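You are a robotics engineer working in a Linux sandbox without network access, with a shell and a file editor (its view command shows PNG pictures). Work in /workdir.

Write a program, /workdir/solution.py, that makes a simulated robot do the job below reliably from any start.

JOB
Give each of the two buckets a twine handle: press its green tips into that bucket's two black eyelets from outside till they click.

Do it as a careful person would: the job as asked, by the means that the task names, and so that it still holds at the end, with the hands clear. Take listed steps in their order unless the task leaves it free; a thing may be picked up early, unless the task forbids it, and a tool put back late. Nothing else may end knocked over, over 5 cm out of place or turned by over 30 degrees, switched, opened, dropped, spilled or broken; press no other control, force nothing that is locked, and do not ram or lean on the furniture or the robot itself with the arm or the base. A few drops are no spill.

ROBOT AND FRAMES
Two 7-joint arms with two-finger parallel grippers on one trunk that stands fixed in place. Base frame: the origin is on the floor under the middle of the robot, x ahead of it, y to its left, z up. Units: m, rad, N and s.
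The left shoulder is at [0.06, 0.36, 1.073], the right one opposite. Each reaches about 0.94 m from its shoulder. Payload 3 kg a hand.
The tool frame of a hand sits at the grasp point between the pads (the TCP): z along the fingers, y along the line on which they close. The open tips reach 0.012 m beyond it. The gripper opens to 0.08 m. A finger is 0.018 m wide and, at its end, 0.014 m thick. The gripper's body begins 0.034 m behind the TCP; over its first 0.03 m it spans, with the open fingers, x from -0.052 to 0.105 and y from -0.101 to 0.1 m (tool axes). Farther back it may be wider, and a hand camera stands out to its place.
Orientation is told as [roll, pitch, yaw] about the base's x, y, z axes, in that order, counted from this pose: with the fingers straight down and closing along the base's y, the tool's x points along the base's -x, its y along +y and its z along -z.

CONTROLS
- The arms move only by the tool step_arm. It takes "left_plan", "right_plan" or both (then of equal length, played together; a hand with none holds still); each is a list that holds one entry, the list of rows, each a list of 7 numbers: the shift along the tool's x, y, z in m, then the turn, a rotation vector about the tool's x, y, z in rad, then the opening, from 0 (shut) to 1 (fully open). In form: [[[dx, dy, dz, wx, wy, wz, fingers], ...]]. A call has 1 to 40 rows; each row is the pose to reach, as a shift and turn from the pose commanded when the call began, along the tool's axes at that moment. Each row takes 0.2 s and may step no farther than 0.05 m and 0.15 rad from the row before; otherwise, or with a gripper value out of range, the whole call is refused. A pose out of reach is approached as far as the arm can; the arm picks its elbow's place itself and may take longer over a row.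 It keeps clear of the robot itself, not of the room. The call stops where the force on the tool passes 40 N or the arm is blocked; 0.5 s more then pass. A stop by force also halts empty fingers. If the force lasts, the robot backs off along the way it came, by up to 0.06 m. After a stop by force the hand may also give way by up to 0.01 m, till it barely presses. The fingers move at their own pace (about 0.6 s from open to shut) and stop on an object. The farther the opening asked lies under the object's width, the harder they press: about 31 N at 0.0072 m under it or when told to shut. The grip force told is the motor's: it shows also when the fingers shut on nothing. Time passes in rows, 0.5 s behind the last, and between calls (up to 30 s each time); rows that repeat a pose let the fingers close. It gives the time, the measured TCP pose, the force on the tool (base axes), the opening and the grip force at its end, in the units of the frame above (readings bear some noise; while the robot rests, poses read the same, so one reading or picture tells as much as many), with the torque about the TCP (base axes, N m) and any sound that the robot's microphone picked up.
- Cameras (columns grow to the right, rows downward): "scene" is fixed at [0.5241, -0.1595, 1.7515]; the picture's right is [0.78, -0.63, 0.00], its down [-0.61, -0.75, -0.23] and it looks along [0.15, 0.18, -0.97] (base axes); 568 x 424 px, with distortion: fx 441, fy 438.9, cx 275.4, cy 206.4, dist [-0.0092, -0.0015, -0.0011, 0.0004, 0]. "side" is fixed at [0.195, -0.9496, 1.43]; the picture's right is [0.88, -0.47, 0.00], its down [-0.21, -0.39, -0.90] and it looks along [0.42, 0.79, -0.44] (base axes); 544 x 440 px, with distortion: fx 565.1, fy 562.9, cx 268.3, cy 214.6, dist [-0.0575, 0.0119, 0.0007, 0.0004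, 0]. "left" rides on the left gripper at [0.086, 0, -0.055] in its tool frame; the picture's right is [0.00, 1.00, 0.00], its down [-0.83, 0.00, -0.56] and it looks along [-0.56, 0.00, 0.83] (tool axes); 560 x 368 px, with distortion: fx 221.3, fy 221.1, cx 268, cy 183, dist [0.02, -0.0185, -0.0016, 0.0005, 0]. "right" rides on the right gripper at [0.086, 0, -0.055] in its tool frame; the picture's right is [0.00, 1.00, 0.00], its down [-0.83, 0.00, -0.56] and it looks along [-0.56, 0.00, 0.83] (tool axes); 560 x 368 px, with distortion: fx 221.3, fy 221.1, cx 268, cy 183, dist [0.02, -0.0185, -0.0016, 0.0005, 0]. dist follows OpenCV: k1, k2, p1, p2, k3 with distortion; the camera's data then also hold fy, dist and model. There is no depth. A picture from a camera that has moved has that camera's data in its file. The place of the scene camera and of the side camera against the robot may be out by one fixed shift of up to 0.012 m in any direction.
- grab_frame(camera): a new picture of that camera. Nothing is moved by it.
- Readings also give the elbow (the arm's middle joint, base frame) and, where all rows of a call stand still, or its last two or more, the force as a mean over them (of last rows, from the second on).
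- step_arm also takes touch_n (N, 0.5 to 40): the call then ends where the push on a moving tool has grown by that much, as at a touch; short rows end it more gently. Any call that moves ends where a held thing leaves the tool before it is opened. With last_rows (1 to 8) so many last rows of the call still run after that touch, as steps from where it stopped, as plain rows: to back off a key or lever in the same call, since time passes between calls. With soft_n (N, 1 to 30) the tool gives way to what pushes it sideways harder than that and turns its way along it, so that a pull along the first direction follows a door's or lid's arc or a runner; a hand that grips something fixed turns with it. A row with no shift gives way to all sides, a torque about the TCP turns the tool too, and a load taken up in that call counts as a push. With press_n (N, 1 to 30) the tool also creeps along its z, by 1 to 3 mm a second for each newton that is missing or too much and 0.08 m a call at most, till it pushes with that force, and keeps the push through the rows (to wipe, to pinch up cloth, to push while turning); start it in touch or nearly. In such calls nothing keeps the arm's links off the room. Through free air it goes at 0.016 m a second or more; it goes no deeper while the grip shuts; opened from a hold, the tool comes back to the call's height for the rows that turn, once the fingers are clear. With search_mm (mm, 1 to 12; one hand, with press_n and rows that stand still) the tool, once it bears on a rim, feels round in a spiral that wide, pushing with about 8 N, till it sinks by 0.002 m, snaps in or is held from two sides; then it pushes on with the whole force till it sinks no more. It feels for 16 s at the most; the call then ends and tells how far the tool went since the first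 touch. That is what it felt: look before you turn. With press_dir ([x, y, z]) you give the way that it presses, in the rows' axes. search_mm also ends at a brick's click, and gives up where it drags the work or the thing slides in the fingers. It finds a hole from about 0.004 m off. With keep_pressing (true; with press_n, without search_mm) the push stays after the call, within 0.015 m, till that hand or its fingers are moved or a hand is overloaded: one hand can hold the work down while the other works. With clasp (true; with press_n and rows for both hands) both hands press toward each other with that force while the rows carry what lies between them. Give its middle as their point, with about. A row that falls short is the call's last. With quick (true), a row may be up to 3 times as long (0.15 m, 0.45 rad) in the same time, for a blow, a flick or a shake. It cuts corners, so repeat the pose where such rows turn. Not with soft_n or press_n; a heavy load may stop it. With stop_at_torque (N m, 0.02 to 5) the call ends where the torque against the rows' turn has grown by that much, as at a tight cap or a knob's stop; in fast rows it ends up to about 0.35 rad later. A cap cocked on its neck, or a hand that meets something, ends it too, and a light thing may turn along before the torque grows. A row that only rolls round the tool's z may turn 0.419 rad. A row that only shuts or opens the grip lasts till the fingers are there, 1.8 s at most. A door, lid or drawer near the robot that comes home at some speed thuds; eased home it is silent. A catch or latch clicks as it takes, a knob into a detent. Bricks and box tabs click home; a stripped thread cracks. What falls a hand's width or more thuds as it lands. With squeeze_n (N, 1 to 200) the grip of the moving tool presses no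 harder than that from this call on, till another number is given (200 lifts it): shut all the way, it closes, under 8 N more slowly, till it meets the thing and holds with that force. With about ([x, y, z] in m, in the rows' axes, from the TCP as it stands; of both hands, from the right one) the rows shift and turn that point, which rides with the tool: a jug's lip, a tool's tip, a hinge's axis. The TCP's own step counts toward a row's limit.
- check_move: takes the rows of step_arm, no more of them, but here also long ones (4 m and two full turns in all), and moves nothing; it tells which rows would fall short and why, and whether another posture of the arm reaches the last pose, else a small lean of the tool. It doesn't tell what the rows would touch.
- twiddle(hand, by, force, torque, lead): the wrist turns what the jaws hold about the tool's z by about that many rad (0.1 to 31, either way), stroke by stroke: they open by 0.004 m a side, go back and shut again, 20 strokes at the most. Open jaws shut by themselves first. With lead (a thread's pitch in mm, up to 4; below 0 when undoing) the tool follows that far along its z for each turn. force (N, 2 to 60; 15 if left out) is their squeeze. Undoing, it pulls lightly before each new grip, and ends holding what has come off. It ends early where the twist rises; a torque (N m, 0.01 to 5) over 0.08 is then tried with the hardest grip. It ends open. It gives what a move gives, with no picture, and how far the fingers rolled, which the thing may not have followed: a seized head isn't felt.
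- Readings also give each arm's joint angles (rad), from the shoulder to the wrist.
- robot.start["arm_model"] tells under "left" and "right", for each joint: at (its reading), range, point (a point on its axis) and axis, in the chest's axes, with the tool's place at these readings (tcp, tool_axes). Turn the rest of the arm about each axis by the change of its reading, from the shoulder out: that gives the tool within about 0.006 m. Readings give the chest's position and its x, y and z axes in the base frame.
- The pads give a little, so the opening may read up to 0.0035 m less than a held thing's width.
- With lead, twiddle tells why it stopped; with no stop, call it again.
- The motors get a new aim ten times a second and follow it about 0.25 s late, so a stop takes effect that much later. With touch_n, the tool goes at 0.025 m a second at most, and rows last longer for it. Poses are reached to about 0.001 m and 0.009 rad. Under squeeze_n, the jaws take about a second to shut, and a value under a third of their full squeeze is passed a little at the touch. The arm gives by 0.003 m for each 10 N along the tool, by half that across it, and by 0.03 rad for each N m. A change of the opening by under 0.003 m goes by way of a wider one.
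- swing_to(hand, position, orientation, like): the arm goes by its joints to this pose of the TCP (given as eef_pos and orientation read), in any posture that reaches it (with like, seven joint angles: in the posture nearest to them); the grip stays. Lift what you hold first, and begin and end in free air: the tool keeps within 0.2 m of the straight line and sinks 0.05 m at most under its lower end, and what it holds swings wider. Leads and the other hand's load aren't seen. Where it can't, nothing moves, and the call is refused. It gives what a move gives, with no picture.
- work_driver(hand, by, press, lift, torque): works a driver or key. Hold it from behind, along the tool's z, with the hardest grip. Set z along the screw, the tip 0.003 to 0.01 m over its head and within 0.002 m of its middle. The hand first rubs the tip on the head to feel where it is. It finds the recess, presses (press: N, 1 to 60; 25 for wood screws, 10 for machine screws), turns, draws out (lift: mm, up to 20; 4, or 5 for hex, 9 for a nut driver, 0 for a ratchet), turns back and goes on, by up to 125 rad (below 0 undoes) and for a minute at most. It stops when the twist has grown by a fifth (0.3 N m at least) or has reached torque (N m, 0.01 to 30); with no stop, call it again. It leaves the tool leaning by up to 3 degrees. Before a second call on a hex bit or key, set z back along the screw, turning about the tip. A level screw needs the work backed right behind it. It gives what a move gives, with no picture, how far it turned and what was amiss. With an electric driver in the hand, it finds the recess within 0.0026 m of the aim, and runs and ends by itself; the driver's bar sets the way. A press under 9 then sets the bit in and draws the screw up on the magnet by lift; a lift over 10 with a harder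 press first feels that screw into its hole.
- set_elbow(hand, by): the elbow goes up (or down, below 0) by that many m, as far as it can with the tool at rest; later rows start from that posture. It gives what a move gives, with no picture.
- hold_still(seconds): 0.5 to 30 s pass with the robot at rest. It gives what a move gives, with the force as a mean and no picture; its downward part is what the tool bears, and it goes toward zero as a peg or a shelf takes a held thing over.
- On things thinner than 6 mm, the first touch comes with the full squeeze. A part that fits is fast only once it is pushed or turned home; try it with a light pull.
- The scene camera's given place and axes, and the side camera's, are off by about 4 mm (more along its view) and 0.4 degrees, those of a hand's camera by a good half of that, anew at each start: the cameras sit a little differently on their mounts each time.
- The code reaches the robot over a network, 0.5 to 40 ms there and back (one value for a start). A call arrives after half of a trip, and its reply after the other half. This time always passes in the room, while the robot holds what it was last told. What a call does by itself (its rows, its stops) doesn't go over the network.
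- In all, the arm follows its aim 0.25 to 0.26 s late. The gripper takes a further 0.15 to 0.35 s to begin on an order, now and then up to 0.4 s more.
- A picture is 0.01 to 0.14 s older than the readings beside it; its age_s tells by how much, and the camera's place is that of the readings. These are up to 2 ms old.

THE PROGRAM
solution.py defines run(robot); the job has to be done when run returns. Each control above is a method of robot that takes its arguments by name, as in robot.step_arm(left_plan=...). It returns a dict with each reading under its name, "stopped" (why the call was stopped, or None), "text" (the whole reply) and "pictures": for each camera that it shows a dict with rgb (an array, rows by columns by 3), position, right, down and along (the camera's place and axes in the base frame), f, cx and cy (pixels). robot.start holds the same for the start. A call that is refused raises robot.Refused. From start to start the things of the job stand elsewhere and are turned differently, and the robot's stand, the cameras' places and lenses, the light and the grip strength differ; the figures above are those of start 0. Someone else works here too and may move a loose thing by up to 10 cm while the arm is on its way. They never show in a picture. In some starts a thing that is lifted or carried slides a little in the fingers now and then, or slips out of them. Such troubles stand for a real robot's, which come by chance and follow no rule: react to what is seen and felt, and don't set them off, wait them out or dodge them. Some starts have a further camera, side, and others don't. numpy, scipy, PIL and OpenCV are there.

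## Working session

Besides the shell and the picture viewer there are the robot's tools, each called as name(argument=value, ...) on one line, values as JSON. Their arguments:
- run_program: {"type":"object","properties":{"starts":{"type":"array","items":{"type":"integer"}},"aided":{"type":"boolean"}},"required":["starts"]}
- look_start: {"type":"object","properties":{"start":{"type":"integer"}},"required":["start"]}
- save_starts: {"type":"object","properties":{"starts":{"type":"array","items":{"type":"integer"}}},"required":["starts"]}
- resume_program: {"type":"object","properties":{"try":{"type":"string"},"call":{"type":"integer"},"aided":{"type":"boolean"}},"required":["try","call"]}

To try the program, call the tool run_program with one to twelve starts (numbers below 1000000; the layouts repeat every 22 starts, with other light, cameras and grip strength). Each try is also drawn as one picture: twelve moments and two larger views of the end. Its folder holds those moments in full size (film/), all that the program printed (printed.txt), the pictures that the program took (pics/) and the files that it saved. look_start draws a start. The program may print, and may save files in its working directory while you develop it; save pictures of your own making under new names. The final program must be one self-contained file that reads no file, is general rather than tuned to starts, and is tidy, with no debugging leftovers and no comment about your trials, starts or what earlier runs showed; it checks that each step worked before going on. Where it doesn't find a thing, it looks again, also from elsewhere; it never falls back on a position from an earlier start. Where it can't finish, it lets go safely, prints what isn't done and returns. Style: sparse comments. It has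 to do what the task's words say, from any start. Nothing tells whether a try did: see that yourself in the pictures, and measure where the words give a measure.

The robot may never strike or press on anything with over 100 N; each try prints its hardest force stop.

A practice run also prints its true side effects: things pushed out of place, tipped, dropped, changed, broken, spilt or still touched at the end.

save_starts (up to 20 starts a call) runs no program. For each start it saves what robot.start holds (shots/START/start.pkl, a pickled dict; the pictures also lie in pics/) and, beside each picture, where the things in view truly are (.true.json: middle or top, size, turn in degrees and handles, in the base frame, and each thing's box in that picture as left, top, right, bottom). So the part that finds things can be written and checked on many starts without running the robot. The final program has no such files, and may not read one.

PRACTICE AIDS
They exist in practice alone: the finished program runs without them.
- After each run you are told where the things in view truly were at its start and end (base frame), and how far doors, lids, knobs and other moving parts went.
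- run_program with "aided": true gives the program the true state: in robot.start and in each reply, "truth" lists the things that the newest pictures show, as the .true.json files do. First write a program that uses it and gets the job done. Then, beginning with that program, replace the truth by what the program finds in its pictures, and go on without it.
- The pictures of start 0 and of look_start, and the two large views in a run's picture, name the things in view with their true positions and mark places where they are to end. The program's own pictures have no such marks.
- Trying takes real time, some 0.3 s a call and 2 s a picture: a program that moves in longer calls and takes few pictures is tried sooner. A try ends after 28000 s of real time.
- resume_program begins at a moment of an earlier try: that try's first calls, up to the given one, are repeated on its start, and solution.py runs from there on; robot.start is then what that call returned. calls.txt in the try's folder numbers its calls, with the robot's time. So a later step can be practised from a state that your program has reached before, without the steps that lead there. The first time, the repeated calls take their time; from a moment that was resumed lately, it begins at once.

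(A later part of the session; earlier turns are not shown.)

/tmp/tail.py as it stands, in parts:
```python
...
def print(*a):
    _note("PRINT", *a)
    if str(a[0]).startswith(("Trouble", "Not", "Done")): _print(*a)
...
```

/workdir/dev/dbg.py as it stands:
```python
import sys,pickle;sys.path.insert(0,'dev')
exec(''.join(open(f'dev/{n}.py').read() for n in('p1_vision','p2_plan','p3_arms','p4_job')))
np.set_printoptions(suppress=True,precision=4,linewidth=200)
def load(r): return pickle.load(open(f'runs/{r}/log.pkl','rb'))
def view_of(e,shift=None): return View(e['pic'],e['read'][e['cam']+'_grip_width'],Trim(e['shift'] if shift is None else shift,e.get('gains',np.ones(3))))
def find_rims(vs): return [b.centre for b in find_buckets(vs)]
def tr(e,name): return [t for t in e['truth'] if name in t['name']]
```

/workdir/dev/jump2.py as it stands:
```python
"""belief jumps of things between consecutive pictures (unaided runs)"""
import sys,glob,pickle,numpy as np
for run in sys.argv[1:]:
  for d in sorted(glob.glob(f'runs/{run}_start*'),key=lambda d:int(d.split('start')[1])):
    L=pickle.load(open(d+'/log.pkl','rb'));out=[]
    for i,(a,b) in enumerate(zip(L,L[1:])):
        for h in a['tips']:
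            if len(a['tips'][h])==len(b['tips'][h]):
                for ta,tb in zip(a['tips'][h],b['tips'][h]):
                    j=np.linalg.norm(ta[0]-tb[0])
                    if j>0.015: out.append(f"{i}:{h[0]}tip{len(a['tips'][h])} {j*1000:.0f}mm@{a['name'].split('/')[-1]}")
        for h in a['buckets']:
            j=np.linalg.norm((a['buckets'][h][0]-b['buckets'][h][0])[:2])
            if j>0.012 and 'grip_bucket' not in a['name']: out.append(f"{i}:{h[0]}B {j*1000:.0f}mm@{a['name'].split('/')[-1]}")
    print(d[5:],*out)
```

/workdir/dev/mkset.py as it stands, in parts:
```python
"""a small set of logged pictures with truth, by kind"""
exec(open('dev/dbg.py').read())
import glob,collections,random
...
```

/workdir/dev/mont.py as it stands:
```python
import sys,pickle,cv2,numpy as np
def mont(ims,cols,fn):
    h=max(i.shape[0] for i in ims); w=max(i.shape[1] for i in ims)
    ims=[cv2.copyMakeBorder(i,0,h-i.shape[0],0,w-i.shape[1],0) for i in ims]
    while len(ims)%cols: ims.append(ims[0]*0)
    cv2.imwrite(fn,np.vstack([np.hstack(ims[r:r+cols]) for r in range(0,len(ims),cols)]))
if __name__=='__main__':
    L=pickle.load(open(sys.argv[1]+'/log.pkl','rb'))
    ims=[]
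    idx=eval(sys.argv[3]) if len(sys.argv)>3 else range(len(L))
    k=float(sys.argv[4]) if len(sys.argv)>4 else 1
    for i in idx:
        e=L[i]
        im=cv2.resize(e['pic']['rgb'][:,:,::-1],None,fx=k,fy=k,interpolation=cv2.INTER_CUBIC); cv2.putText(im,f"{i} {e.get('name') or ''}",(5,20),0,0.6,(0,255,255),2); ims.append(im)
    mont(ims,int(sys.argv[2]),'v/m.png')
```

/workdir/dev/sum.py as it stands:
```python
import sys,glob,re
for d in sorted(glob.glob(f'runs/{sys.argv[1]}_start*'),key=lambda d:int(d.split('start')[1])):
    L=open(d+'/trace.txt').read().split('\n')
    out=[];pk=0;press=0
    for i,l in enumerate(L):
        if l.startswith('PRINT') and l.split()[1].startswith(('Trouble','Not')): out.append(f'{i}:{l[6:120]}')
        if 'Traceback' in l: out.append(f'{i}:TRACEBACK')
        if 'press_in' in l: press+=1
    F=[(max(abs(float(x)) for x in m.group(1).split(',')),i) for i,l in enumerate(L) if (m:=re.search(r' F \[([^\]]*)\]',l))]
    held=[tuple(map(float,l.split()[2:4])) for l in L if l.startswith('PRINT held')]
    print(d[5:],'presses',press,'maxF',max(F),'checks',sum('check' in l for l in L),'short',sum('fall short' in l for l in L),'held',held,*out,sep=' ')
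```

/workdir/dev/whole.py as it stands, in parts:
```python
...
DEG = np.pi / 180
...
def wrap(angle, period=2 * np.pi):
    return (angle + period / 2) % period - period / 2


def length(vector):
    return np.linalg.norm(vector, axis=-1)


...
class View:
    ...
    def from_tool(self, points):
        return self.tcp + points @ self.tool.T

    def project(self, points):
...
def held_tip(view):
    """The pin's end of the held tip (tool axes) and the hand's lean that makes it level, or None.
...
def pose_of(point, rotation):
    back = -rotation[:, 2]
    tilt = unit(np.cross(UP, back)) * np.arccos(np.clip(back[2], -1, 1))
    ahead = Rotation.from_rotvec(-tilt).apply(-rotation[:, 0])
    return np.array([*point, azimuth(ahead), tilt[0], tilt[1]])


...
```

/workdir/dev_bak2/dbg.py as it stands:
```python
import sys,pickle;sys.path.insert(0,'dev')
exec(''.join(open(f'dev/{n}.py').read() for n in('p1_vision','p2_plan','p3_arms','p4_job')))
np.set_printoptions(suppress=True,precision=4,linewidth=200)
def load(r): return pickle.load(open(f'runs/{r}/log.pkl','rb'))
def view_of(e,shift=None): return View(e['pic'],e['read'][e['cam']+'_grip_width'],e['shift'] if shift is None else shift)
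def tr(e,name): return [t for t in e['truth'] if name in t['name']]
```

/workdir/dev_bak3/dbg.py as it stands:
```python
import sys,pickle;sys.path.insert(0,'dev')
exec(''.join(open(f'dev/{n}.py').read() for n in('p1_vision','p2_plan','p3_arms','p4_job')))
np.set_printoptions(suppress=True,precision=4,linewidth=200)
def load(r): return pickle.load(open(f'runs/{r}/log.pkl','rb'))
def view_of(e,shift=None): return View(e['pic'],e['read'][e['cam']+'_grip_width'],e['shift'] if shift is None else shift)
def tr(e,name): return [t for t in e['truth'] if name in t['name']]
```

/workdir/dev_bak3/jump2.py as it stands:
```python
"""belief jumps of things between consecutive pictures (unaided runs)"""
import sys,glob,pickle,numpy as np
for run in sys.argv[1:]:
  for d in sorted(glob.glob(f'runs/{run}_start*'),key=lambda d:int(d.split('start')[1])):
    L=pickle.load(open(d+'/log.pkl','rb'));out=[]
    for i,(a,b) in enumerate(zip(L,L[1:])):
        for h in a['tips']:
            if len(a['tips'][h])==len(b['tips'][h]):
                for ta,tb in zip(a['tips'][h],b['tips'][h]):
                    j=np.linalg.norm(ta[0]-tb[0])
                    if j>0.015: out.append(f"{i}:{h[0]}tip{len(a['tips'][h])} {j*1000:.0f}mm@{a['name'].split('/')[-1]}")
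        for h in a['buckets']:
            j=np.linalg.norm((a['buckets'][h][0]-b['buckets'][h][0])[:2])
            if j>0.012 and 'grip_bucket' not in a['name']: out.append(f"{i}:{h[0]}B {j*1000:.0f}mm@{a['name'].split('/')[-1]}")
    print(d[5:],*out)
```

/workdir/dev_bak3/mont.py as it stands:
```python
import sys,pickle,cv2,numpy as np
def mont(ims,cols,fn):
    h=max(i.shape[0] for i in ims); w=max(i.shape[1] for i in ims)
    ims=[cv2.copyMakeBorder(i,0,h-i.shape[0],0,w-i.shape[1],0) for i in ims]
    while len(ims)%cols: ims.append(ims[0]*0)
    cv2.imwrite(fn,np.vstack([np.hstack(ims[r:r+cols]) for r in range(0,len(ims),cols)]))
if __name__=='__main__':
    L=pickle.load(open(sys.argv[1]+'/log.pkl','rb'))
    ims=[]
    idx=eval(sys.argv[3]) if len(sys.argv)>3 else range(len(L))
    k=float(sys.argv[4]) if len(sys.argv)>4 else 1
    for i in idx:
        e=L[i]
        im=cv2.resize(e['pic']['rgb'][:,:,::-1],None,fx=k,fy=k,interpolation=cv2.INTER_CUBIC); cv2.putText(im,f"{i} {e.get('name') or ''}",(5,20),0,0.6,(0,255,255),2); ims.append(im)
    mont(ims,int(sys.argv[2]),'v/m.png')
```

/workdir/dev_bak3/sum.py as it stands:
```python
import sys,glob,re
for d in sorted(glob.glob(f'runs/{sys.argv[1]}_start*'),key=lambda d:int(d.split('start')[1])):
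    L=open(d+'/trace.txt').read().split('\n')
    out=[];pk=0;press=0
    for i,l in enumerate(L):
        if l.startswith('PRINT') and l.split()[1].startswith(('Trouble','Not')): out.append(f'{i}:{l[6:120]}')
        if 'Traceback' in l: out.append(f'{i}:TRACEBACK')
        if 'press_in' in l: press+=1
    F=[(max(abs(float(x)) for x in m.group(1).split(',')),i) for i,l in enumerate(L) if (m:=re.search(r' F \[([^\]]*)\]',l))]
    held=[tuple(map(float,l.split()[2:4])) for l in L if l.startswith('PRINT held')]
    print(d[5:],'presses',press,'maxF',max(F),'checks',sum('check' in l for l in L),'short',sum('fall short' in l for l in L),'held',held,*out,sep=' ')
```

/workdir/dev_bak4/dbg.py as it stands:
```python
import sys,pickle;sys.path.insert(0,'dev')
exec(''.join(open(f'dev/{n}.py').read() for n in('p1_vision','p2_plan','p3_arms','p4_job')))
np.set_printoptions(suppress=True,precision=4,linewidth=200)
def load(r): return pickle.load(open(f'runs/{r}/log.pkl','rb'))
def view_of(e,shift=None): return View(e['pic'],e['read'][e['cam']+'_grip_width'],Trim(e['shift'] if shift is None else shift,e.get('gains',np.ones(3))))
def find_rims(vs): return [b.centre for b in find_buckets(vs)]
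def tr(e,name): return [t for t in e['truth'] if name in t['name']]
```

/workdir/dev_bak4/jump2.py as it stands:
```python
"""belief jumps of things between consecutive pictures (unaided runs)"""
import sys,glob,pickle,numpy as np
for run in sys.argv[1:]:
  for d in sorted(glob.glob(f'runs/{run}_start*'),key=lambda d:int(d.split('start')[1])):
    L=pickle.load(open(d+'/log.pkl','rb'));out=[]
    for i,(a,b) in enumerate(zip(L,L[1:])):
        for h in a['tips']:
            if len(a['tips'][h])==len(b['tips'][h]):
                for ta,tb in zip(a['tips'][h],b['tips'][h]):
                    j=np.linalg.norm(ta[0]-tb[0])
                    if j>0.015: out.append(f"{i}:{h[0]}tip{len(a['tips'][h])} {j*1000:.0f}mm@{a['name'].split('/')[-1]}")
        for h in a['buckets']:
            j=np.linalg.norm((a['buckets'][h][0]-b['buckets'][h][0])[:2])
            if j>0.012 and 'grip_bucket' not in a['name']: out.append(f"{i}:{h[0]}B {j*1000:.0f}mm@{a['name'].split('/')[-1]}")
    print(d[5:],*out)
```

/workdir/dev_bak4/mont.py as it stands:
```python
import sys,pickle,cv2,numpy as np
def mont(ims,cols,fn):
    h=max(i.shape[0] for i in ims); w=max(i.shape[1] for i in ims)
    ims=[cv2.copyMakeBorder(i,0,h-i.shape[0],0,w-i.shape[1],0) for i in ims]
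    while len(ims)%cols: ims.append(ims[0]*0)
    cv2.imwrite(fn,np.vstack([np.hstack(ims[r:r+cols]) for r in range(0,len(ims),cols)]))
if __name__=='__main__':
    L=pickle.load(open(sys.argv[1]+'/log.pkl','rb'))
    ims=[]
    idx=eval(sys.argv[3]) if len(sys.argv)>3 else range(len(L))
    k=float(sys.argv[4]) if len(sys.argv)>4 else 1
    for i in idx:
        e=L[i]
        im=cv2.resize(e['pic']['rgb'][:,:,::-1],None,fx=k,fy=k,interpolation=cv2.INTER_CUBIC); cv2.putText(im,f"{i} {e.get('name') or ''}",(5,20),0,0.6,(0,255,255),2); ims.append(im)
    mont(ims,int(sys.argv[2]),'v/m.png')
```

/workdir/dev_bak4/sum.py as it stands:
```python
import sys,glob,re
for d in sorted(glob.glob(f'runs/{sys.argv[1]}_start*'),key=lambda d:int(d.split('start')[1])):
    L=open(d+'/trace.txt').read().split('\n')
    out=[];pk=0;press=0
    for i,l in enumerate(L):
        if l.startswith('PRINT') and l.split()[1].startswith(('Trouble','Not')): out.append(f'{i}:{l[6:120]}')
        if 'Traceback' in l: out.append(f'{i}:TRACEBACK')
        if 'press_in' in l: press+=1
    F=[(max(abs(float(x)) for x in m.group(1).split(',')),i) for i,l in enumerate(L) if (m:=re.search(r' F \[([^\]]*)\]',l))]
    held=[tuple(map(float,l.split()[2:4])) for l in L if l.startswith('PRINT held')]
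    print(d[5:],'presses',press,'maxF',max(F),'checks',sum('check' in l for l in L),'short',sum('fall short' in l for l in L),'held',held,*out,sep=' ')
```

run_program(starts=[1004,1011,1019,1022], aided=true)

```text
start 1004: the program ran to its end; ended at 555 s after 351 calls; force stops 0; side effects: none; picture: runs/026_start1004/film.png
truly, at the start (base frame, m): tipped twine middle [0.778, 0.352, 0.742]; handle tip middle [0.67, 0.311, 0.746], turned 8.0 degrees; handle tip middle [0.663, 0.359, 0.746], turned 8.0 degrees; tipped twine middle [0.76, -0.169, 0.742]; handle tip middle [0.652, -0.207, 0.746], turned 31.0 degrees; handle tip middle [0.677, -0.248, 0.746], turned 32.0 degrees; eyelet bucket middle [0.71, -0.035, 0.812], turned 147.0 degrees; eyelet bucket middle [0.71, 0.175, 0.812], turned 123.0 degrees; orange treat box left inner wall middle [0.688, -0.317, 0.741], turned to 0.0 degrees (shut 90.0, open 0.0); orange treat box left wall top middle [0.688, -0.344, 0.741], turned to -0.0 degrees (shut 90.0, open 0.0); orange treat box left front ear middle [0.613, -0.378, 0.741], turned to -0.0 degrees (shut 90.0, open 0.0); orange treat box left outer wall middle [0.688, -0.372, 0.741], turned to -0.0 degrees (shut 90.0, open 0.0); orange treat box left back ear middle [0.763, -0.378, 0.741], turned to 0.0 degrees (shut 90.0, open 0.0)
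truly, at the end (base frame, m): tipped twine middle [0.717, 0.234, 0.805]; handle tip middle [0.621, 0.217, 0.87], turned -44.0 degrees; handle tip middle [0.804, 0.181, 0.87], turned 89.0 degrees; tipped twine middle [0.714, -0.065, 0.804]; handle tip middle [0.799, -0.012, 0.87], turned -157.0 degrees; handle tip middle [0.616, -0.049, 0.87], turned 47.0 degrees; orange treat box left front ear middle [0.613, -0.378, 0.741], turned to -0.0 degrees (shut 90.0, open 0.0); orange treat box front wall middle [0.612, -0.48, 0.741], turned to 0.0 degrees (shut 90.0, open 0.0); orange treat box left outer wall middle [0.688, -0.372, 0.741], turned to -0.0 degrees (shut 90.0, open 0.0); orange treat box middle [0.688, -0.48, 0.741], turned -90.0 degrees; orange treat box right front ear middle [0.613, -0.582, 0.741], turned to -0.0 degrees (shut 90.0, open 0.0); orange treat box left wall top middle [0.688, -0.344, 0.741], turned to -0.0 degrees (shut 90.0, open 0.0); orange treat box left inner wall middle [0.688, -0.317, 0.741], turned to 0.0 degrees (shut 90.0, open 0.0); eyelet bucket middle [0.713, 0.199, 0.812], turned 124.0 degrees; orange treat box right outer wall middle [0.688, -0.588, 0.741], turned to -0.0 degrees (shut 90.0, open 0.0); orange treat box left back ear middle [0.763, -0.378, 0.741], turned to 0.0 degrees (shut 90.0, open 0.0)
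truly, parts that move: orange treat box left inner wall turns from 90 (shut) to 0 (open) degrees: 0 at the start, 0 to 0 on the way, 0 at the end; orange treat box left wall top turns from 90 (shut) to 0 (open) degrees: -0 at the start, -0 to -0 on the way, -0 at the end; orange treat box left front ear turns from 90 (shut) to 0 (open) degrees: -0 at the start, -0 to -0 on the way, -0 at the end; orange treat box left outer wall turns from 90 (shut) to 0 (open) degrees: -0 at the start, -0 to -0 on the way, -0 at the end; orange treat box left back ear turns from 90 (shut) to 0 (open) degrees: 0 at the start, 0 to 0 on the way, 0 at the end; orange treat box left lid wing turns from 90 (shut) to 0 (open) degrees: 0 at the start, 0 to 0 on the way, 0 at the end; orange treat box front wall turns from 90 (shut) to 0 (open) degrees: 0 at the start, 0 to 0 on the way, 0 at the end; orange treat box right front ear turns from 90 (shut) to 0 (open) degrees: -0 at the start, -0 to -0 on the way, -0 at the end
Trouble: the tip didn't click.
Trouble: the tip can't be taken as it lies now.

start 1011: the program ran to its end; ended at 396 s after 251 calls; force stops 0; side effects: none; picture: runs/026_start1011/film.png
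truly, at the start (base frame, m): tipped twine middle [0.811, 0.141, 0.742]; handle tip middle [0.701, 0.171, 0.746], turned -27.0 degrees; handle tip middle [0.723, 0.214, 0.746], turned -28.0 degrees; tipped twine middle [0.832, -0.425, 0.742]; handle tip middle [0.746, -0.35, 0.746], turned -29.0 degrees; handle tip middle [0.723, -0.392, 0.746], turned -29.0 degrees; eyelet bucket middle [0.713, -0.187, 0.812], turned 151.0 degrees; eyelet bucket middle [0.71, 0.025, 0.812], turned 123.0 degrees
truly, at the end (base frame, m): tipped twine middle [0.72, 0.082, 0.803]; handle tip middle [0.622, 0.07, 0.87], turned 43.0 degrees; handle tip middle [0.803, 0.026, 0.87], turned 158.0 degrees; tipped twine middle [0.722, -0.221, 0.804]; handle tip middle [0.624, -0.212, 0.87], turned 74.0 degrees; handle tip middle [0.803, -0.161, 0.87], turned -146.0 degrees; orange treat box left front ear middle [0.613, -0.528, 0.741], turned to -0.0 degrees (shut 90.0, open 0.0); orange treat box left inner wall middle [0.688, -0.467, 0.741], turned to 0.0 degrees (shut 90.0, open 0.0); orange treat box left wall top middle [0.688, -0.494, 0.741], turned to -0.0 degrees (shut 90.0, open 0.0); orange treat box left outer wall middle [0.688, -0.522, 0.741], turned to -0.0 degrees (shut 90.0, open 0.0); orange treat box front wall middle [0.612, -0.63, 0.741], turned to 0.0 degrees (shut 90.0, open 0.0); eyelet bucket middle [0.713, -0.186, 0.812], turned 151.0 degrees; orange treat box middle [0.688, -0.63, 0.741], turned -90.0 degrees; orange treat box left back ear middle [0.763, -0.528, 0.741], turned to 0.0 degrees (shut 90.0, open 0.0); orange treat box right front ear middle [0.613, -0.732, 0.741], turned to -0.0 degrees (shut 90.0, open 0.0); orange treat box back wall middle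 [0.764, -0.63, 0.741], turned to -0.0 degrees (shut 90.0, open 0.0)
truly, parts that move: orange treat box left inner wall turns from 90 (shut) to 0 (open) degrees: 0 at the start, 0 to 0 on the way, 0 at the end; orange treat box left wall top turns from 90 (shut) to 0 (open) degrees: -0 at the start, -0 to -0 on the way, -0 at the end; orange treat box left front ear turns from 90 (shut) to 0 (open) degrees: -0 at the start, -0 to -0 on the way, -0 at the end; orange treat box left outer wall turns from 90 (shut) to 0 (open) degrees: -0 at the start, -0 to -0 on the way, -0 at the end; orange treat box left back ear turns from 90 (shut) to 0 (open) degrees: 0 at the start, 0 to 0 on the way, 0 at the end; orange treat box left lid wing turns from 90 (shut) to 0 (open) degrees: 0 at the start, 0 to 0 on the way, 0 at the end; orange treat box front wall turns from 90 (shut) to 0 (open) degrees: 0 at the start, 0 to 0 on the way, 0 at the end; orange treat box right front ear turns from 90 (shut) to 0 (open) degrees: -0 at the start, -0 to -0 on the way, -0 at the end

start 1019: the program ran to its end; ended at 551 s after 351 calls; force stops 0; side effects: none; picture: runs/026_start1019/film.png
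truly, at the start (base frame, m): tipped twine middle [0.804, 0.298, 0.742]; handle tip middle [0.692, 0.274, 0.746], turned 0.0 degrees; handle tip middle [0.692, 0.322, 0.746], turned 0.0 degrees; tipped twine middle [0.674, -0.18, 0.742]; handle tip middle [0.58, -0.105, 0.746], turned 4.0 degrees; handle tip middle [0.583, -0.153, 0.746], turned 4.0 degrees; eyelet bucket middle [0.724, -0.085, 0.812], turned 147.0 degrees; eyelet bucket middle [0.71, 0.125, 0.812], turned 123.0 degrees; orange treat box left inner wall middle [0.688, -0.367, 0.741], turned to 0.0 degrees (shut 90.0, open 0.0); orange treat box left front ear middle [0.613, -0.428, 0.741], turned to -0.0 degrees (shut 90.0, open 0.0); orange treat box left wall top middle [0.688, -0.394, 0.741], turned to -0.0 degrees (shut 90.0, open 0.0)
truly, at the end (base frame, m): tipped twine middle [0.717, 0.182, 0.804]; handle tip middle [0.619, 0.167, 0.87], turned -3.0 degrees; handle tip middle [0.803, 0.126, 0.87], turned 180.0 degrees; tipped twine middle [0.733, -0.12, 0.804]; handle tip middle [0.816, -0.064, 0.87], turned -101.0 degrees; handle tip middle [0.634, -0.105, 0.87], turned 58.0 degrees; orange treat box left front ear middle [0.613, -0.428, 0.741], turned to -0.0 degrees (shut 90.0, open 0.0); orange treat box front wall middle [0.612, -0.53, 0.741], turned to 0.0 degrees (shut 90.0, open 0.0); orange treat box left outer wall middle [0.688, -0.422, 0.741], turned to -0.0 degrees (shut 90.0, open 0.0); orange treat box left wall top middle [0.688, -0.394, 0.741], turned to -0.0 degrees (shut 90.0, open 0.0); orange treat box left inner wall middle [0.688, -0.367, 0.741], turned to 0.0 degrees (shut 90.0, open 0.0); orange treat box middle [0.688, -0.53, 0.741], turned -90.0 degrees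; orange treat box right front ear middle [0.613, -0.632, 0.741], turned to -0.0 degrees (shut 90.0, open 0.0); orange treat box left back ear middle [0.763, -0.428, 0.741], turned to 0.0 degrees (shut 90.0, open 0.0); orange treat box back wall middle [0.764, -0.53, 0.741], turned to -0.0 degrees (shut 90.0, open 0.0); orange treat box right outer wall middle [0.688, -0.638, 0.741], turned to -0.0 degrees (shut 90.0, open 0.0)
truly, parts that move: orange treat box left inner wall turns from 90 (shut) to 0 (open) degrees: 0 at the start, 0 to 0 on the way, 0 at the end; orange treat box left front ear turns from 90 (shut) to 0 (open) degrees: -0 at the start, -0 to -0 on the way, -0 at the end; orange treat box left wall top turns from 90 (shut) to 0 (open) degrees: -0 at the start, -0 to -0 on the way, -0 at the end; orange treat box left outer wall turns from 90 (shut) to 0 (open) degrees: -0 at the start, -0 to -0 on the way, -0 at the end; orange treat box left back ear turns from 90 (shut) to 0 (open) degrees: 0 at the start, 0 to 0 on the way, 0 at the end; orange treat box left lid wing turns from 90 (shut) to 0 (open) degrees: 0 at the start, 0 to 0 on the way, 0 at the end; orange treat box front wall turns from 90 (shut) to 0 (open) degrees: 0 at the start, 0 to 0 on the way, 0 at the end; orange treat box right front ear turns from 90 (shut) to 0 (open) degrees: -0 at the start, -0 to -0 on the way, -0 at the end
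Trouble: the held tip or the eyelet is not where it should be.
Trouble: the tip can't be taken as it lies now.

start 1022: the program ran to its end; ended at 623 s after 418 calls; force stops 0; side effects: none; picture: runs/026_start1022/film.png
truly, at the start (base frame, m): tipped twine middle [0.778, 0.154, 0.742]; handle tip middle [0.664, 0.162, 0.746], turned -16.0 degrees; handle tip middle [0.677, 0.208, 0.746], turned -16.0 degrees; tipped twine middle [0.838, -0.399, 0.742]; handle tip middle [0.737, -0.345, 0.746], turned -16.0 degrees; handle tip middle [0.724, -0.391, 0.746], turned -16.0 degrees; eyelet bucket middle [0.71, -0.185, 0.812], turned 147.0 degrees; eyelet bucket middle [0.71, 0.025, 0.812], turned 123.0 degrees; orange treat box left inner wall middle [0.688, -0.467, 0.741], turned to 0.0 degrees (shut 90.0, open 0.0); orange treat box left front ear middle [0.613, -0.528, 0.741], turned to -0.0 degrees (shut 90.0, open 0.0); orange treat box left wall top middle [0.688, -0.494, 0.741], turned to -0.0 degrees (shut 90.0, open 0.0)
truly, at the end (base frame, m): tipped twine middle [0.721, 0.081, 0.802]; handle tip middle [0.8, 0.028, 0.869], turned -101.0 degrees; handle tip middle [0.617, 0.067, 0.87], turned -49.0 degrees; tipped twine middle [0.716, -0.22, 0.803]; handle tip middle [0.8, -0.166, 0.87], turned -91.0 degrees; handle tip middle [0.618, -0.204, 0.87], turned 4.0 degrees; orange treat box left front ear middle [0.613, -0.528, 0.741], turned to -0.0 degrees (shut 90.0, open 0.0); orange treat box left inner wall middle [0.688, -0.467, 0.741], turned to 0.0 degrees (shut 90.0, open 0.0); orange treat box left wall top middle [0.688, -0.494, 0.741], turned to -0.0 degrees (shut 90.0, open 0.0); orange treat box left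 outer wall middle [0.688, -0.522, 0.741], turned to -0.0 degrees (shut 90.0, open 0.0); orange treat box front wall middle [0.612, -0.63, 0.741], turned to 0.0 degrees (shut 90.0, open 0.0); eyelet bucket middle [0.709, -0.185, 0.812], turned 147.0 degrees; orange treat box middle [0.688, -0.63, 0.741], turned -90.0 degrees; orange treat box left back ear middle [0.763, -0.528, 0.741], turned to 0.0 degrees (shut 90.0, open 0.0); orange treat box right front ear middle [0.613, -0.732, 0.741], turned to -0.0 degrees (shut 90.0, open 0.0); orange treat box back wall middle [0.764, -0.63, 0.741], turned to -0.0 degrees (shut 90.0, open 0.0)
truly, parts that move: orange treat box left inner wall turns from 90 (shut) to 0 (open) degrees: 0 at the start, 0 to 0 on the way, 0 at the end; orange treat box left front ear turns from 90 (shut) to 0 (open) degrees: -0 at the start, -0 to -0 on the way, -0 at the end; orange treat box left wall top turns from 90 (shut) to 0 (open) degrees: -0 at the start, -0 to -0 on the way, -0 at the end; orange treat box left outer wall turns from 90 (shut) to 0 (open) degrees: -0 at the start, -0 to -0 on the way, -0 at the end; orange treat box left back ear turns from 90 (shut) to 0 (open) degrees: 0 at the start, 0 to 0 on the way, 0 at the end; orange treat box left lid wing turns from 90 (shut) to 0 (open) degrees: 0 at the start, 0 to 0 on the way, 0 at the end; orange treat box front wall turns from 90 (shut) to 0 (open) degrees: 0 at the start, 0 to 0 on the way, 0 at the end; orange treat box right front ear turns from 90 (shut) to 0 (open) degrees: -0 at the start, -0 to -0 on the way, -0 at the end
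Trouble: the tip can't be taken as it lies now.
Trouble: the tip didn't click.
Trouble: the right hand stopped: the pose was not reached.
Trouble: the right hand stopped: the pose was not reached.
Trouble: the right hand stopped: the pose was not reached.
Trouble: the right hand stopped: the pose was not reached.
Trouble: no tip of the left twine could be fitted from where it lay.
```

```bash
cd /workdir && python3 dev/sum.py 026 | cut -c1-600; grep -n FAULT runs/026*/trace.txt; python3 dev/jump2.py 026 | tail -20 | cut -c1-200
```

```text
026_start1004 presses 8 maxF (25.2, 116) checks 7 short 0 held [(6.9, 8.0), (17.3, 37.4), (16.8, 35.9), (15.4, 31.8), (12.3, 8.0), (12.1, 8.0), (12.4, 8.0), (10.4, 11.2)] 118:Trouble: the tip didn't click. 414:Trouble: the tip can't be taken as it lies now.
026_start1011 presses 4 maxF (7.1, 151) checks 6 short 0 held [(11.8, 8.0), (10.3, 8.0), (12.3, 8.0), (11.7, 8.0)]
026_start1019 presses 5 maxF (14.7, 151) checks 7 short 0 held [(11.7, 8.0), (6.8, 8.0), (12.1, 8.0), (15.2, 8.0), (12.2, 8.0)] 157:Trouble: the held tip or the eyelet is not where it should be. 310:Trouble: the tip can't be taken as it lies now.
026_start1022 presses 10 maxF (13.4, 394) checks 8 short 0 held [(11.7, 8.0), (15.8, 3.1), (15.6, 2.6), (15.7, 3.2), (15.7, 2.8), (10.1, 14.5), (9.5, 13.2), (9.9, 13.8), (10.8, 8.0), (12.1, 8.0)] 36:Trouble: the tip can't be taken as it lies now. 247:Trouble: the tip didn't click. 252:Trouble: the right hand stopped: the pose was not reached. 258:Trouble: the right hand stopped: the pose was not reached. 264:Trouble: the right hand stopped: the pose was not reached. 270:Trouble: the right hand stopped: the pose was not reached. 316:Trouble: no tip of the left twine could be fitted from where i
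runs/026_start1004/trace.txt:14:FAULT moved tips [-0.056 -0.017  0.   ]
runs/026_start1004/trace.txt:202:FAULT moved bucket [0.057 0.003 0.   ]
runs/026_start1004/trace.txt:307:FAULT moved bucket [ 0.062 -0.005  0.   ]
runs/026_start1004/trace.txt:384:FAULT moved tips [-0.081 -0.002  0.   ]
runs/026_start1011/trace.txt:14:FAULT moved bucket [ 0.072 -0.023  0.   ]
runs/026_start1011/trace.txt:96:FAULT moved tips [-0.062 -0.015  0.   ]
runs/026_start1011/trace.txt:198:FAULT moved tips [0.086 0.028 0.   ]
runs/026_start1011/trace.txt:267:FAULT moved bucket [-0.047 -0.06   0.   ]
runs/026_start1019/trace.txt:14:FAULT moved bucket [-0.078  0.002  0.   ]
runs/026_start1019/trace.txt:93:FAULT moved tips [0.084 0.052 0.   ]
runs/026_start1019/trace.txt:287:FAULT moved tips [ 0.014 -0.057  0.   ]
runs/026_start1019/trace.txt:394:FAULT moved bucket [ 0.025 -0.032  0.   ]
runs/026_start1022/trace.txt:14:FAULT moved tips [-0.069  0.021  0.   ]
runs/026_start1022/trace.txt:118:FAULT moved bucket [-0.065 -0.015  0.   ]
runs/026_start1022/trace.txt:451:FAULT moved bucket [ 0.045 -0.041  0.   ]
runs/026_start1022/trace.txt:526:FAULT moved tips [-0.043 -0.022  0.   ]
026_start1004 5:ltip2 59mm@8 survey 5:ltip2 58mm@8 survey 6:ltip2 59mm@grip_bucket 6:ltip2 59mm@grip_bucket 13:ltip2 113mm@aim 15:ltip2 96mm@put_down 15:lB 25mm@put_down 24:lB 55mm@140 survey 38:rB 62
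026_start1011 5:lB 76mm@8 survey 14:ltip1 66mm@67 survey 15:ltip1 66mm@grip_bucket 27:rtip2 91mm@136 survey 27:rtip2 91mm@136 survey 28:rtip2 90mm@grip_bucket 28:rtip2 90mm@grip_bucket 35:rB 78mm@183 
026_start1019 5:lB 78mm@8 survey 14:ltip1 99mm@64 survey 16:ltip1 98mm@take_tip 21:ltip1 99mm@aim 23:ltip1 139mm@put_down 38:rtip2 59mm@196 survey 38:rtip2 58mm@196 survey 40:rtip2 107mm@take_tip 50:r
026_start1022 5:ltip2 72mm@8 survey 5:ltip2 72mm@8 survey 7:ltip2 73mm@take_tip 7:ltip2 72mm@take_tip 17:lB 70mm@77 survey 26:ltip1 121mm@aim 40:ltip1 79mm@survey 58:rB 61mm@304 survey 67:rtip1 49mm@3
```

```bash
cd /workdir && sed -n 14,122p runs/026_start1004/trace.txt | cut -c1-210
```

```text
FAULT moved tips [-0.056 -0.017  0.   ]
> seat_tip left
>> move_bucket left
  [9] t9.6 right 10 rows [0.5011, -0.4221, 1.0312] [ 0  0 46] F [1.2, -0.8, 0.4] w 0.0799   
>>> make_stroke left
>>>> grip_bucket left
  [10] t11.3 left 5 rows [0.7276, 0.2537, 0.9439] [ -7   0 -14] F [-0.1, -0.6, 0.2] w 0.024   
  [11] pic 6 left
    obs B[  0.7096   0.1746 -13.2748] T(0.6729,0.3103,-171,e1.59) T(0.6661,0.3578,-171,e1.03)
  [12] t12.6 left 2 rows [0.7314, 0.2594, 0.9061] [ -7   0 -14] F [-0.3, 0.3, -0.2] w 0.024   
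  [13] t14.5 left 2 rows [0.7288, 0.2575, 0.8723] [ -7   0 -13] F [-0.4, -0.2, 0.3] w 0.024 {'touch_n': 4}  
  [14] t15.2 left 1 rows [0.7301, 0.2568, 0.8724] [ -7   0 -13] F [0.3, -0.4, 0.2] w 0.024   
  [15] t16.4 left 1 rows [0.7296, 0.2567, 0.8721] [ -7   0 -13] F [-0.1, 1.0, -0.2] w 0.0003   
  [16] t20.9 left 20 rows [0.6869, 0.1814, 0.872] [-7  0 60] F [0.2, 0.6, 2.6] w 0.0003   
>>> let_go left
  [17] t22.0 left 1 rows [0.6867, 0.1819, 0.8708] [-7  0 60] F [-0.2, 0.6, -0.2] w 0.0243   
  [18] t23.4 left 4 rows [0.6846, 0.1805, 0.9423] [-7  0 60] F [-1.3, -0.1, 0.0] w 0.0243   
>> take_tip left
  [19] t28.7 left 24 rows [0.6833, 0.2499, 0.9425] [ -1   0 -76] F [1.4, -1.0, -0.6] w 0.0363   
  [20] t33.7 left 22 rows [0.6768, 0.3112, 0.9447] [  0  -8 159] F [-0.7, -0.4, -0.2] w 0.0363   
  [21] pic 7 left
    obs T(0.6726,0.3121,-172,e1.17) T(0.6662,0.3596,-172,e1.04)
  [22] t34.8 left 1 rows [0.6778, 0.3124, 0.9435] [  0  -8 158] F [-0.3, 0.1, 0.6] w 0.0363   
  [23] t41.6 left 6 rows [0.6769, 0.3122, 0.7861] [  0  -8 158] F [-0.3, -0.3, 0.2] w 0.0363 {'touch_n': 5}  
  [24] pic 8 left
  [25] t42.5 left 1 rows [0.6785, 0.3109, 0.7705] [  0  -8 156] F [-0.3, 0.2, 0.4] w 0.0363   
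  [26] t43.2 left 1 rows [0.6802, 0.3126, 0.7682] [  0  -8 155] F [-0.3, -0.2, 0.7] w 0.0363   
  [27] t44.0 left 1 rows [0.6786, 0.3123, 0.7682] [  0  -8 155] F [-0.4, -0.1, 0.1] w 0.0363   
  [28] t45.0 left 1 rows [0.6791, 0.3121, 0.755] [  0  -8 156] F [0.0, 0.5, -0.7] w 0.0363 {'touch_n': 3}  
  [29] t46.3 left 1 rows [0.6793, 0.3113, 0.7553] [  0  -8 156] F [-0.5, -0.1, 0.3] w 0.0112   
>> carry_tip left
  [30] t51.7 left 24 rows [0.7547, 0.3011, 0.8818] [   0   -6 -147] F [-0.5, 0.8, -0.6] w 0.0112   
  [31] t53.8 left 7 rows [0.7844, 0.2859, 0.8781] [   0   -8 -120] F [0.6, -0.3, 0.2] w 0.0112   
>> make_stroke left
>>> grip_bucket left
  [32] check every row is in reach
  [33] t58.2 right 19 rows [0.6976, 0.0856, 0.9428] [ -7   0 132] F [-0.4, 0.3, 0.3] w 0.0235   
  [34] pic 9 right
    obs B[ 0.7595  0.1409 61.3274] B[ 0.7097 -0.0343 12.3223]
  [35] t59.5 right 2 rows [0.6951, 0.0805, 0.9064] [ -7   0 133] F [-0.7, -0.2, 0.8] w 0.0235   
  [36] t61.5 right 2 rows [0.6964, 0.083, 0.8704] [ -7   0 133] F [-0.6, -0.1, -0.3] w 0.0235 {'touch_n': 4}  
  [37] t62.2 right 1 rows [0.6985, 0.0836, 0.8705] [ -7   0 133] F [-0.2, -0.6, 0.3] w 0.0235   
  [38] t63.0 right 1 rows [0.7001, 0.0826, 0.8707] [ -7   0 134] F [1.0, 0.2, 0.4] w 0.0235   
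  [39] t64.1 right 1 rows [0.6999, 0.0825, 0.8703] [ -7   0 133] F [0.8, -0.3, -0.3] w 0.0004   
  [40] t66.2 right 8 rows [0.649, 0.0997, 0.8722] [ -7   0 132] F [-0.1, -0.5, -0.3] w 0.0004   
>> aim left
  [41] t67.0 left 1 rows [0.7822, 0.278, 0.879] [   0   -8 -120] F [-0.9, 0.4, 0.8] w 0.0112   
  [42] pic 10 left
PRINT held 6.9 8.0
PRINT hole 1.8 0.9
>> press_in left
  [43] t68.8 left 6 rows [0.7687, 0.256, 0.8773] [   0   -8 -119] F [4.6, 3.9, -0.4] w 0.0112   
  [44] t69.5 left 1 rows [0.7676, 0.2558, 0.8772] [   0   -8 -119] F [4.8, 5.7, -2.0] w 0.0112   
  [45] t70.3 left 1 rows [0.7682, 0.2552, 0.8765] [   0   -8 -119] F [5.6, 7.3, -1.3] w 0.0112   
  [46] t71.0 left 1 rows [0.7672, 0.2552, 0.876] [  -1   -8 -119] F [5.9, 9.0, -1.6] w 0.0112   
  [47] t71.7 left 1 rows [0.7672, 0.2551, 0.877] [   0   -8 -120] F [6.5, 8.4, -1.3] w 0.0112   
  [48] t73.0 left 4 rows [0.7666, 0.2519, 0.8778] [   0   -7 -119] F [10.9, 12.9, 0.0] w 0.0112   
  [49] t74.0 left 2 rows [0.7646, 0.2511, 0.8797] [   0   -7 -119] F [11.8, 14.7, 2.4] w 0.0112   
  [50] t74.9 left 2 rows [0.764, 0.25, 0.881] [   0   -7 -119] F [11.9, 16.1, 4.2] w 0.0112   
  [51] t75.8 left 2 rows [0.7643, 0.2487, 0.8813] [   0   -7 -119] F [12.8, 17.8, 5.0] w 0.0111   
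  [52] t78.1 left 8 rows [0.7659, 0.2521, 0.8725] [   0   -9 -120] F [1.3, 4.1, 0.7] w 0.0111 {'touch_n': 18}  
>> aim left
  [53] t79.2 left 3 rows [0.7812, 0.2738, 0.8765] [  -1   -8 -120] F [0.8, 0.4, -0.2] w 0.0111   
  [54] pic 11 left
PRINT held 17.3 37.4
PRINT hole 1.6 1.1
>> press_in left
  [55] t81.1 left 6 rows [0.7682, 0.2567, 0.8771] [   0  -37 -119] F [4.2, 3.2, -0.9] w 0.0111   
  [56] t81.8 left 1 rows [0.7675, 0.2558, 0.8764] [   0  -38 -119] F [5.9, 6.4, -1.6] w 0.0111   
  [57] t82.5 left 1 rows [0.7661, 0.2534, 0.8763] [   0  -38 -119] F [5.6, 5.7, -0.8] w 0.0111   ['heard: snap']
  [58] t83.2 left 1 rows [0.7675, 0.2521, 0.8771] [  -1  -37 -119] F [5.6, 7.2, -0.5] w 0.0111   
  [59] t84.1 left 1 rows [0.7664, 0.2529, 0.8753] [   0  -38 -119] F [5.8, 7.0, -1.7] w 0.0111   
  [60] t85.4 left 4 rows [0.765, 0.251, 0.878] [   0  -37 -119] F [10.3, 12.3, -2.1] w 0.0111   
  [61] t86.5 left 3 rows [0.7648, 0.2503, 0.877] [   0  -37 -119] F [11.5, 15.1, -2.9] w 0.0111   
  [62] t87.7 left 3 rows [0.7638, 0.2504, 0.8772] [   0  -37 -119] F [12.7, 16.1, -2.4] w 0.0111   
  [63] t89.4 left 6 rows [0.7677, 0.2517, 0.8753] [  -1  -38 -120] F [3.8, 6.7, -0.4] w 0.0111 {'touch_n': 18}  
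>> aim left
  [64] t91.1 left 6 rows [0.7791, 0.271, 0.8787] [   0   -8 -121] F [-0.1, 0.4, 0.6] w 0.0111   ['heard: pop']
  [65] pic 12 left
PRINT held 16.8 35.9
PRINT hole 1.3 1.5
>> press_in left
  [66] t92.8 left 5 rows [0.7685, 0.2554, 0.8764] [   0  -36 -119] F [5.0, 6.1, -1.0] w 0.0111   
  [67] t93.5 left 1 rows [0.7662, 0.2534, 0.8777] [   0  -36 -119] F [4.3, 5.4, -1.2] w 0.0111   ['heard: snap']
  [68] t94.2 left 1 rows [0.7656, 0.2529, 0.8774] [   0  -36 -119] F [6.3, 7.5, -1.6] w 0.0111   
  [69] t95.0 left 1 rows [0.7658, 0.2528, 0.8767] [   0  -36 -120] F [5.3, 6.9, -0.6] w 0.0111   
  [70] t95.7 left 1 rows [0.7664, 0.2522, 0.8771] [   0  -36 -119] F [6.6, 7.9, -1.6] w 0.0111   
  [71] t97.0 left 4 rows [0.7649, 0.2506, 0.8782] [   0  -36 -119] F [12.4, 13.9, -1.8] w 0.0111   
  [72] t98.3 left 3 rows [0.764, 0.2497, 0.8784] [   0  -36 -119] F [12.3, 17.2, -2.5] w 0.0111   
  [73] t100.0 left 6 rows [0.7662, 0.2525, 0.876] [   0  -37 -119] F [4.9, 5.5, -1.3] w 0.0111 {'touch_n': 18}  
>> aim left
  [74] t101.7 left 6 rows [0.7798, 0.2709, 0.8789] [   0   -8 -120] F [-0.3, 0.5, -0.6] w 0.0111   ['heard: pop']
  [75] pic 13 left
PRINT held 15.4 31.8
PRINT hole 1.4 0.5
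>> press_in left
  [76] t103.4 left 5 rows [0.7683, 0.2558, 0.8732] [   0  -32 -120] F [7.3, 6.9, -2.6] w 0.0111   
  [77] t104.1 left 1 rows [0.7679, 0.2553, 0.8739] [   0  -31 -119] F [8.3, 10.5, -2.1] w 0.0111   
  [78] t104.8 left 1 rows [0.7671, 0.2548, 0.8737] [   0  -32 -119] F [10.2, 12.9, -3.2] w 0.0111   
  [79] t105.6 left 1 rows [0.7669, 0.2542, 0.8743] [   0  -32 -120] F [12.2, 13.7, -3.4] w 0.0111   
  [80] t106.3 left 1 rows [0.7671, 0.2529, 0.875] [   0  -32 -119] F [13.7, 16.5, -2.7] w 0.0111   
  [81] t107.8 left 5 rows [0.7654, 0.2505, 0.8742] [   0  -31 -119] F [17.6, 22.4, -1.4] w 0.0111   
  [82] t109.0 left 3 rows [0.7649, 0.2501, 0.8746] [   0  -31 -119] F [19.9, 23.4, -2.6] w 0.0112   
  [83] t110.1 left 3 rows [0.7635, 0.2506, 0.8741] [   0  -31 -119] F [20.5, 25.2, -0.9] w 0.0112   
  [84] t111.9 left 6 rows [0.7676, 0.2511, 0.873] [  -1  -32 -120] F [13.3, 16.9, -1.4] w 0.0112 {'touch_n': 18}  
PRINT Trouble: the tip didn't click.
> free_hands
>> let_go right
  [85] t113.0 right 1 rows [0.6476, 0.0979, 0.8713] [ -7   0 132] F [-4.4, -6.0, 1.6] w 0.0248   
```

```bash
cd /workdir && cat > dev/aimpic.py <<'E'
"""zoom on aim pictures: run idx ... pairs"""
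exec(open('dev/dbg.py').read())
from mont import mont
ims=[]
for a in sys.argv[1:]:
    r,idx=a.split(':');L=load(r)
    for i in map(int,idx.split(',')):
        e=L[i];v=view_of(e);k=3
        im=cv2.resize(v.rgb[150:310,208:328,::-1].astype(np.uint8),None,fx=k,fy=k,interpolation=cv2.INTER_CUBIC);h=held_tip(v)
        px=lambda p:tuple((((v.project(p)-[208,150])+.5)*k).astype(int).tolist())
        if h: cv2.circle(im,px(v.from_tool(h[0])),3,(0,0,255),-1)
        T=[np.array(t['centre']) for t in tr(e,'handle tip')] if e['truth'] else []
        loc=[((c-v.tcp)@v.tool*1000).round(1) for c in T if length(c-v.tcp)<.03]
        print(r,i,h and ((h[0]*1000).round(1),round(h[1]/DEG)),'true middle (tool)',loc,'w',e['read'][e['cam']+'_grip_width'])
        cv2.putText(im,f"{r[-4:]}:{i}",(2,14),0,.5,(0,255,255));ims.append(im)
mont(ims,4,'v/m.png')
E
python3 dev/aimpic.py 026_start1004:10,11,19 026_start1019:20,21 026_start1022:22,25; grep -n "pic.*\|PRINT" runs/026_start1019/trace.txt | grep -B1 "held" | head -8;  grep -n "pic.*\|PRINT" runs/026_start1022/trace.txt | grep -B1 "held" | grep pic
```

```text
026_start1004 10 (array([-23.3,   0. ,   6.9]), 8) true middle (tool) [array([-19.1,   1.7,  10.6])] w 0.0112
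026_start1004 11 (array([-17. ,   0. ,  17.3]), 37) true middle (tool) [array([-15.4,   0.9,  13.7])] w 0.0111
026_start1004 19 None true middle (tool) [] w 0.0282
026_start1019 20 (array([-23.3,   0. ,   6.8]), 8) true middle (tool) [array([-17.5,   0.1,   9.7])] w 0.011
026_start1019 21 None true middle (tool) [array([-17.4,  -0.4,  10.4])] w 0.011
026_start1022 22 None true middle (tool) [] w 0.0243
026_start1022 25 (array([-23.2,   0. ,  15.7]), 3) true middle (tool) [array([1.4, 0.6, 8.5])] w 0.011
64:  [44] pic 11 left
65:PRINT held 11.7 8.0
--
142:  [99] pic 20 left
143:PRINT held 6.8 8.0
--
157:PRINT hole 1.3 2.9
158:PRINT Trouble: the held tip or the eyelet is not where it should be.
91:  [59] pic 14 left
165:  [110] pic 23 left
185:  [126] pic 24 left
206:  [143] pic 25 left
228:  [161] pic 26 left
371:  [252] pic 48 left
384:  [261] pic 49 left
399:  [272] pic 50 left
497:  [336] pic 64 right
569:  [385] pic 72 right
```

View /workdir/v/m.png

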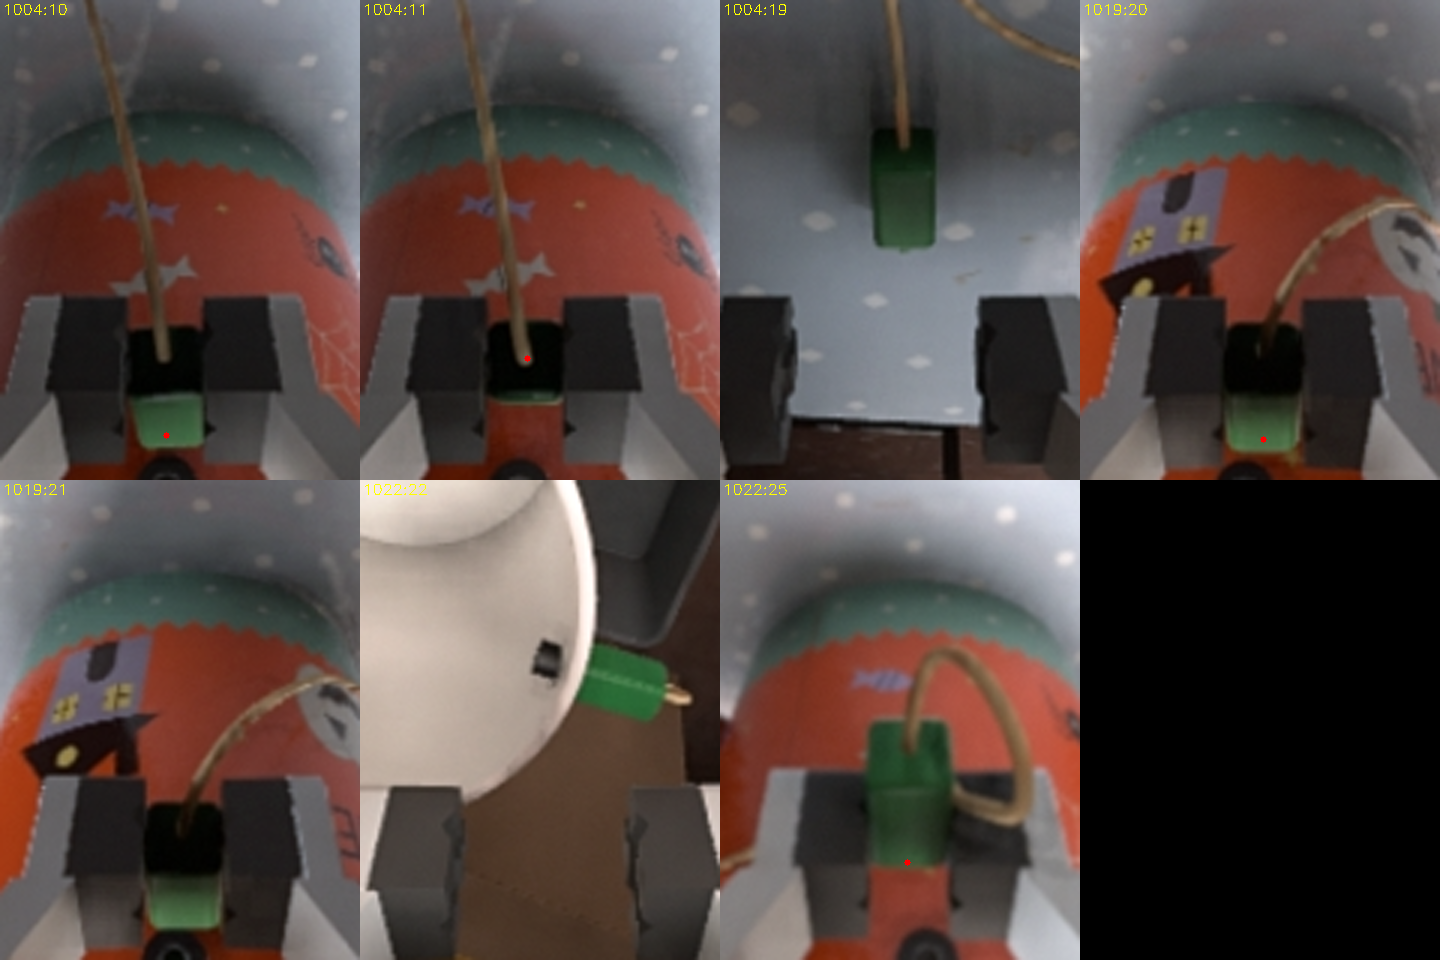

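```bash
cd /workdir && cat > dev/t21.py <<'E'
"""where the block sits in the fingers, against the slant of the grasp"""
exec(open('dev/dbg.py').read())
import glob
R=[]
for r in sorted(x for p in sys.argv[1:] for x in glob.glob(f'runs/{p}*')):
    L=load(r[5:]);close=None
    for i,e in enumerate(L):
        if not e['truth']: continue
        v=view_of(e)
        if e['name'].endswith('take_tip') and v.tcp[2]<0.8:
            t=min((t for T in e['tips'].values() for t in T),key=lambda t:length(t[0]-v.tcp));close=(i,wrap(pose_of(v.tcp,v.tool)[3]-t[1])/DEG,e['read'][e['cam']+'_grip_width'])
        if e['name'].endswith('aim') and close:
            T=[(np.array(t['centre'])-v.tcp)@v.tool*1000 for t in tr(e,'handle tip') if length(t['centre']-v.tcp)<.03]
            if T: R.append((abs(close[1]),close[1],*T[0],r[5:],close[0],i))
            close=None
A=np.array([r[:5] for r in R])
for lo,hi in((0,5),(5,15),(15,25),(25,40)):
    m=(A[:,0]>=lo)&(A[:,0]<hi);print(lo,hi,m.sum(),np.percentile(A[m,2],[0,10,50,90,100]).round(1) if m.any() else '')
for r in sorted(R):
    if r[0]>15 or abs(r[2]+7)>2.5: print(np.round(r[1:5],1),*r[5:])
E
python3 dev/t21.py 013 016 017 020 025 026
```

```text
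0 5 122 [-9.2 -7.8 -6.6 -5.5 -2.5]
5 15 10 [-11.7 -10.2  -7.3  -5.6  -4.8]
15 25 2 [-10.3 -10.3 -10.2 -10.1 -10. ]
25 40 6 [-19.1 -18.3 -13.1  -3.3   1. ]
[ 0.2 -4.2 -0.3  7.1] 020_start3 51 53
[ 0.3 -2.5 -0.2  5. ] 017_start0 15 17
[ -9.8 -10.1  -0.1   9.2] 026_start1004 54 56
[ 10.1 -11.7   0.6  10.1] 016_start18 16 18
[-10.1  -9.8   0.7   8. ] 017_start5 63 65
[ 19.8 -10.    1.3   9.2] 026_start1011 17 19
[ 20.1 -10.3   0.4   8.7] 016_start18 8 10
[-29.9  -7.5  -0.6   9.3] 020_start9 68 70
[-29.9 -19.1   1.7  10.6] 026_start1004 8 10
[ 30.  -13.9   1.1   9.8] 026_start1022 46 48
[30.   1.   0.7  8.1] 026_start1022 21 23
[ 30.  -17.5   0.1   9.7] 026_start1019 18 20
[ 30.1 -12.2  -0.6   9.8] 017_start9 52 54
```

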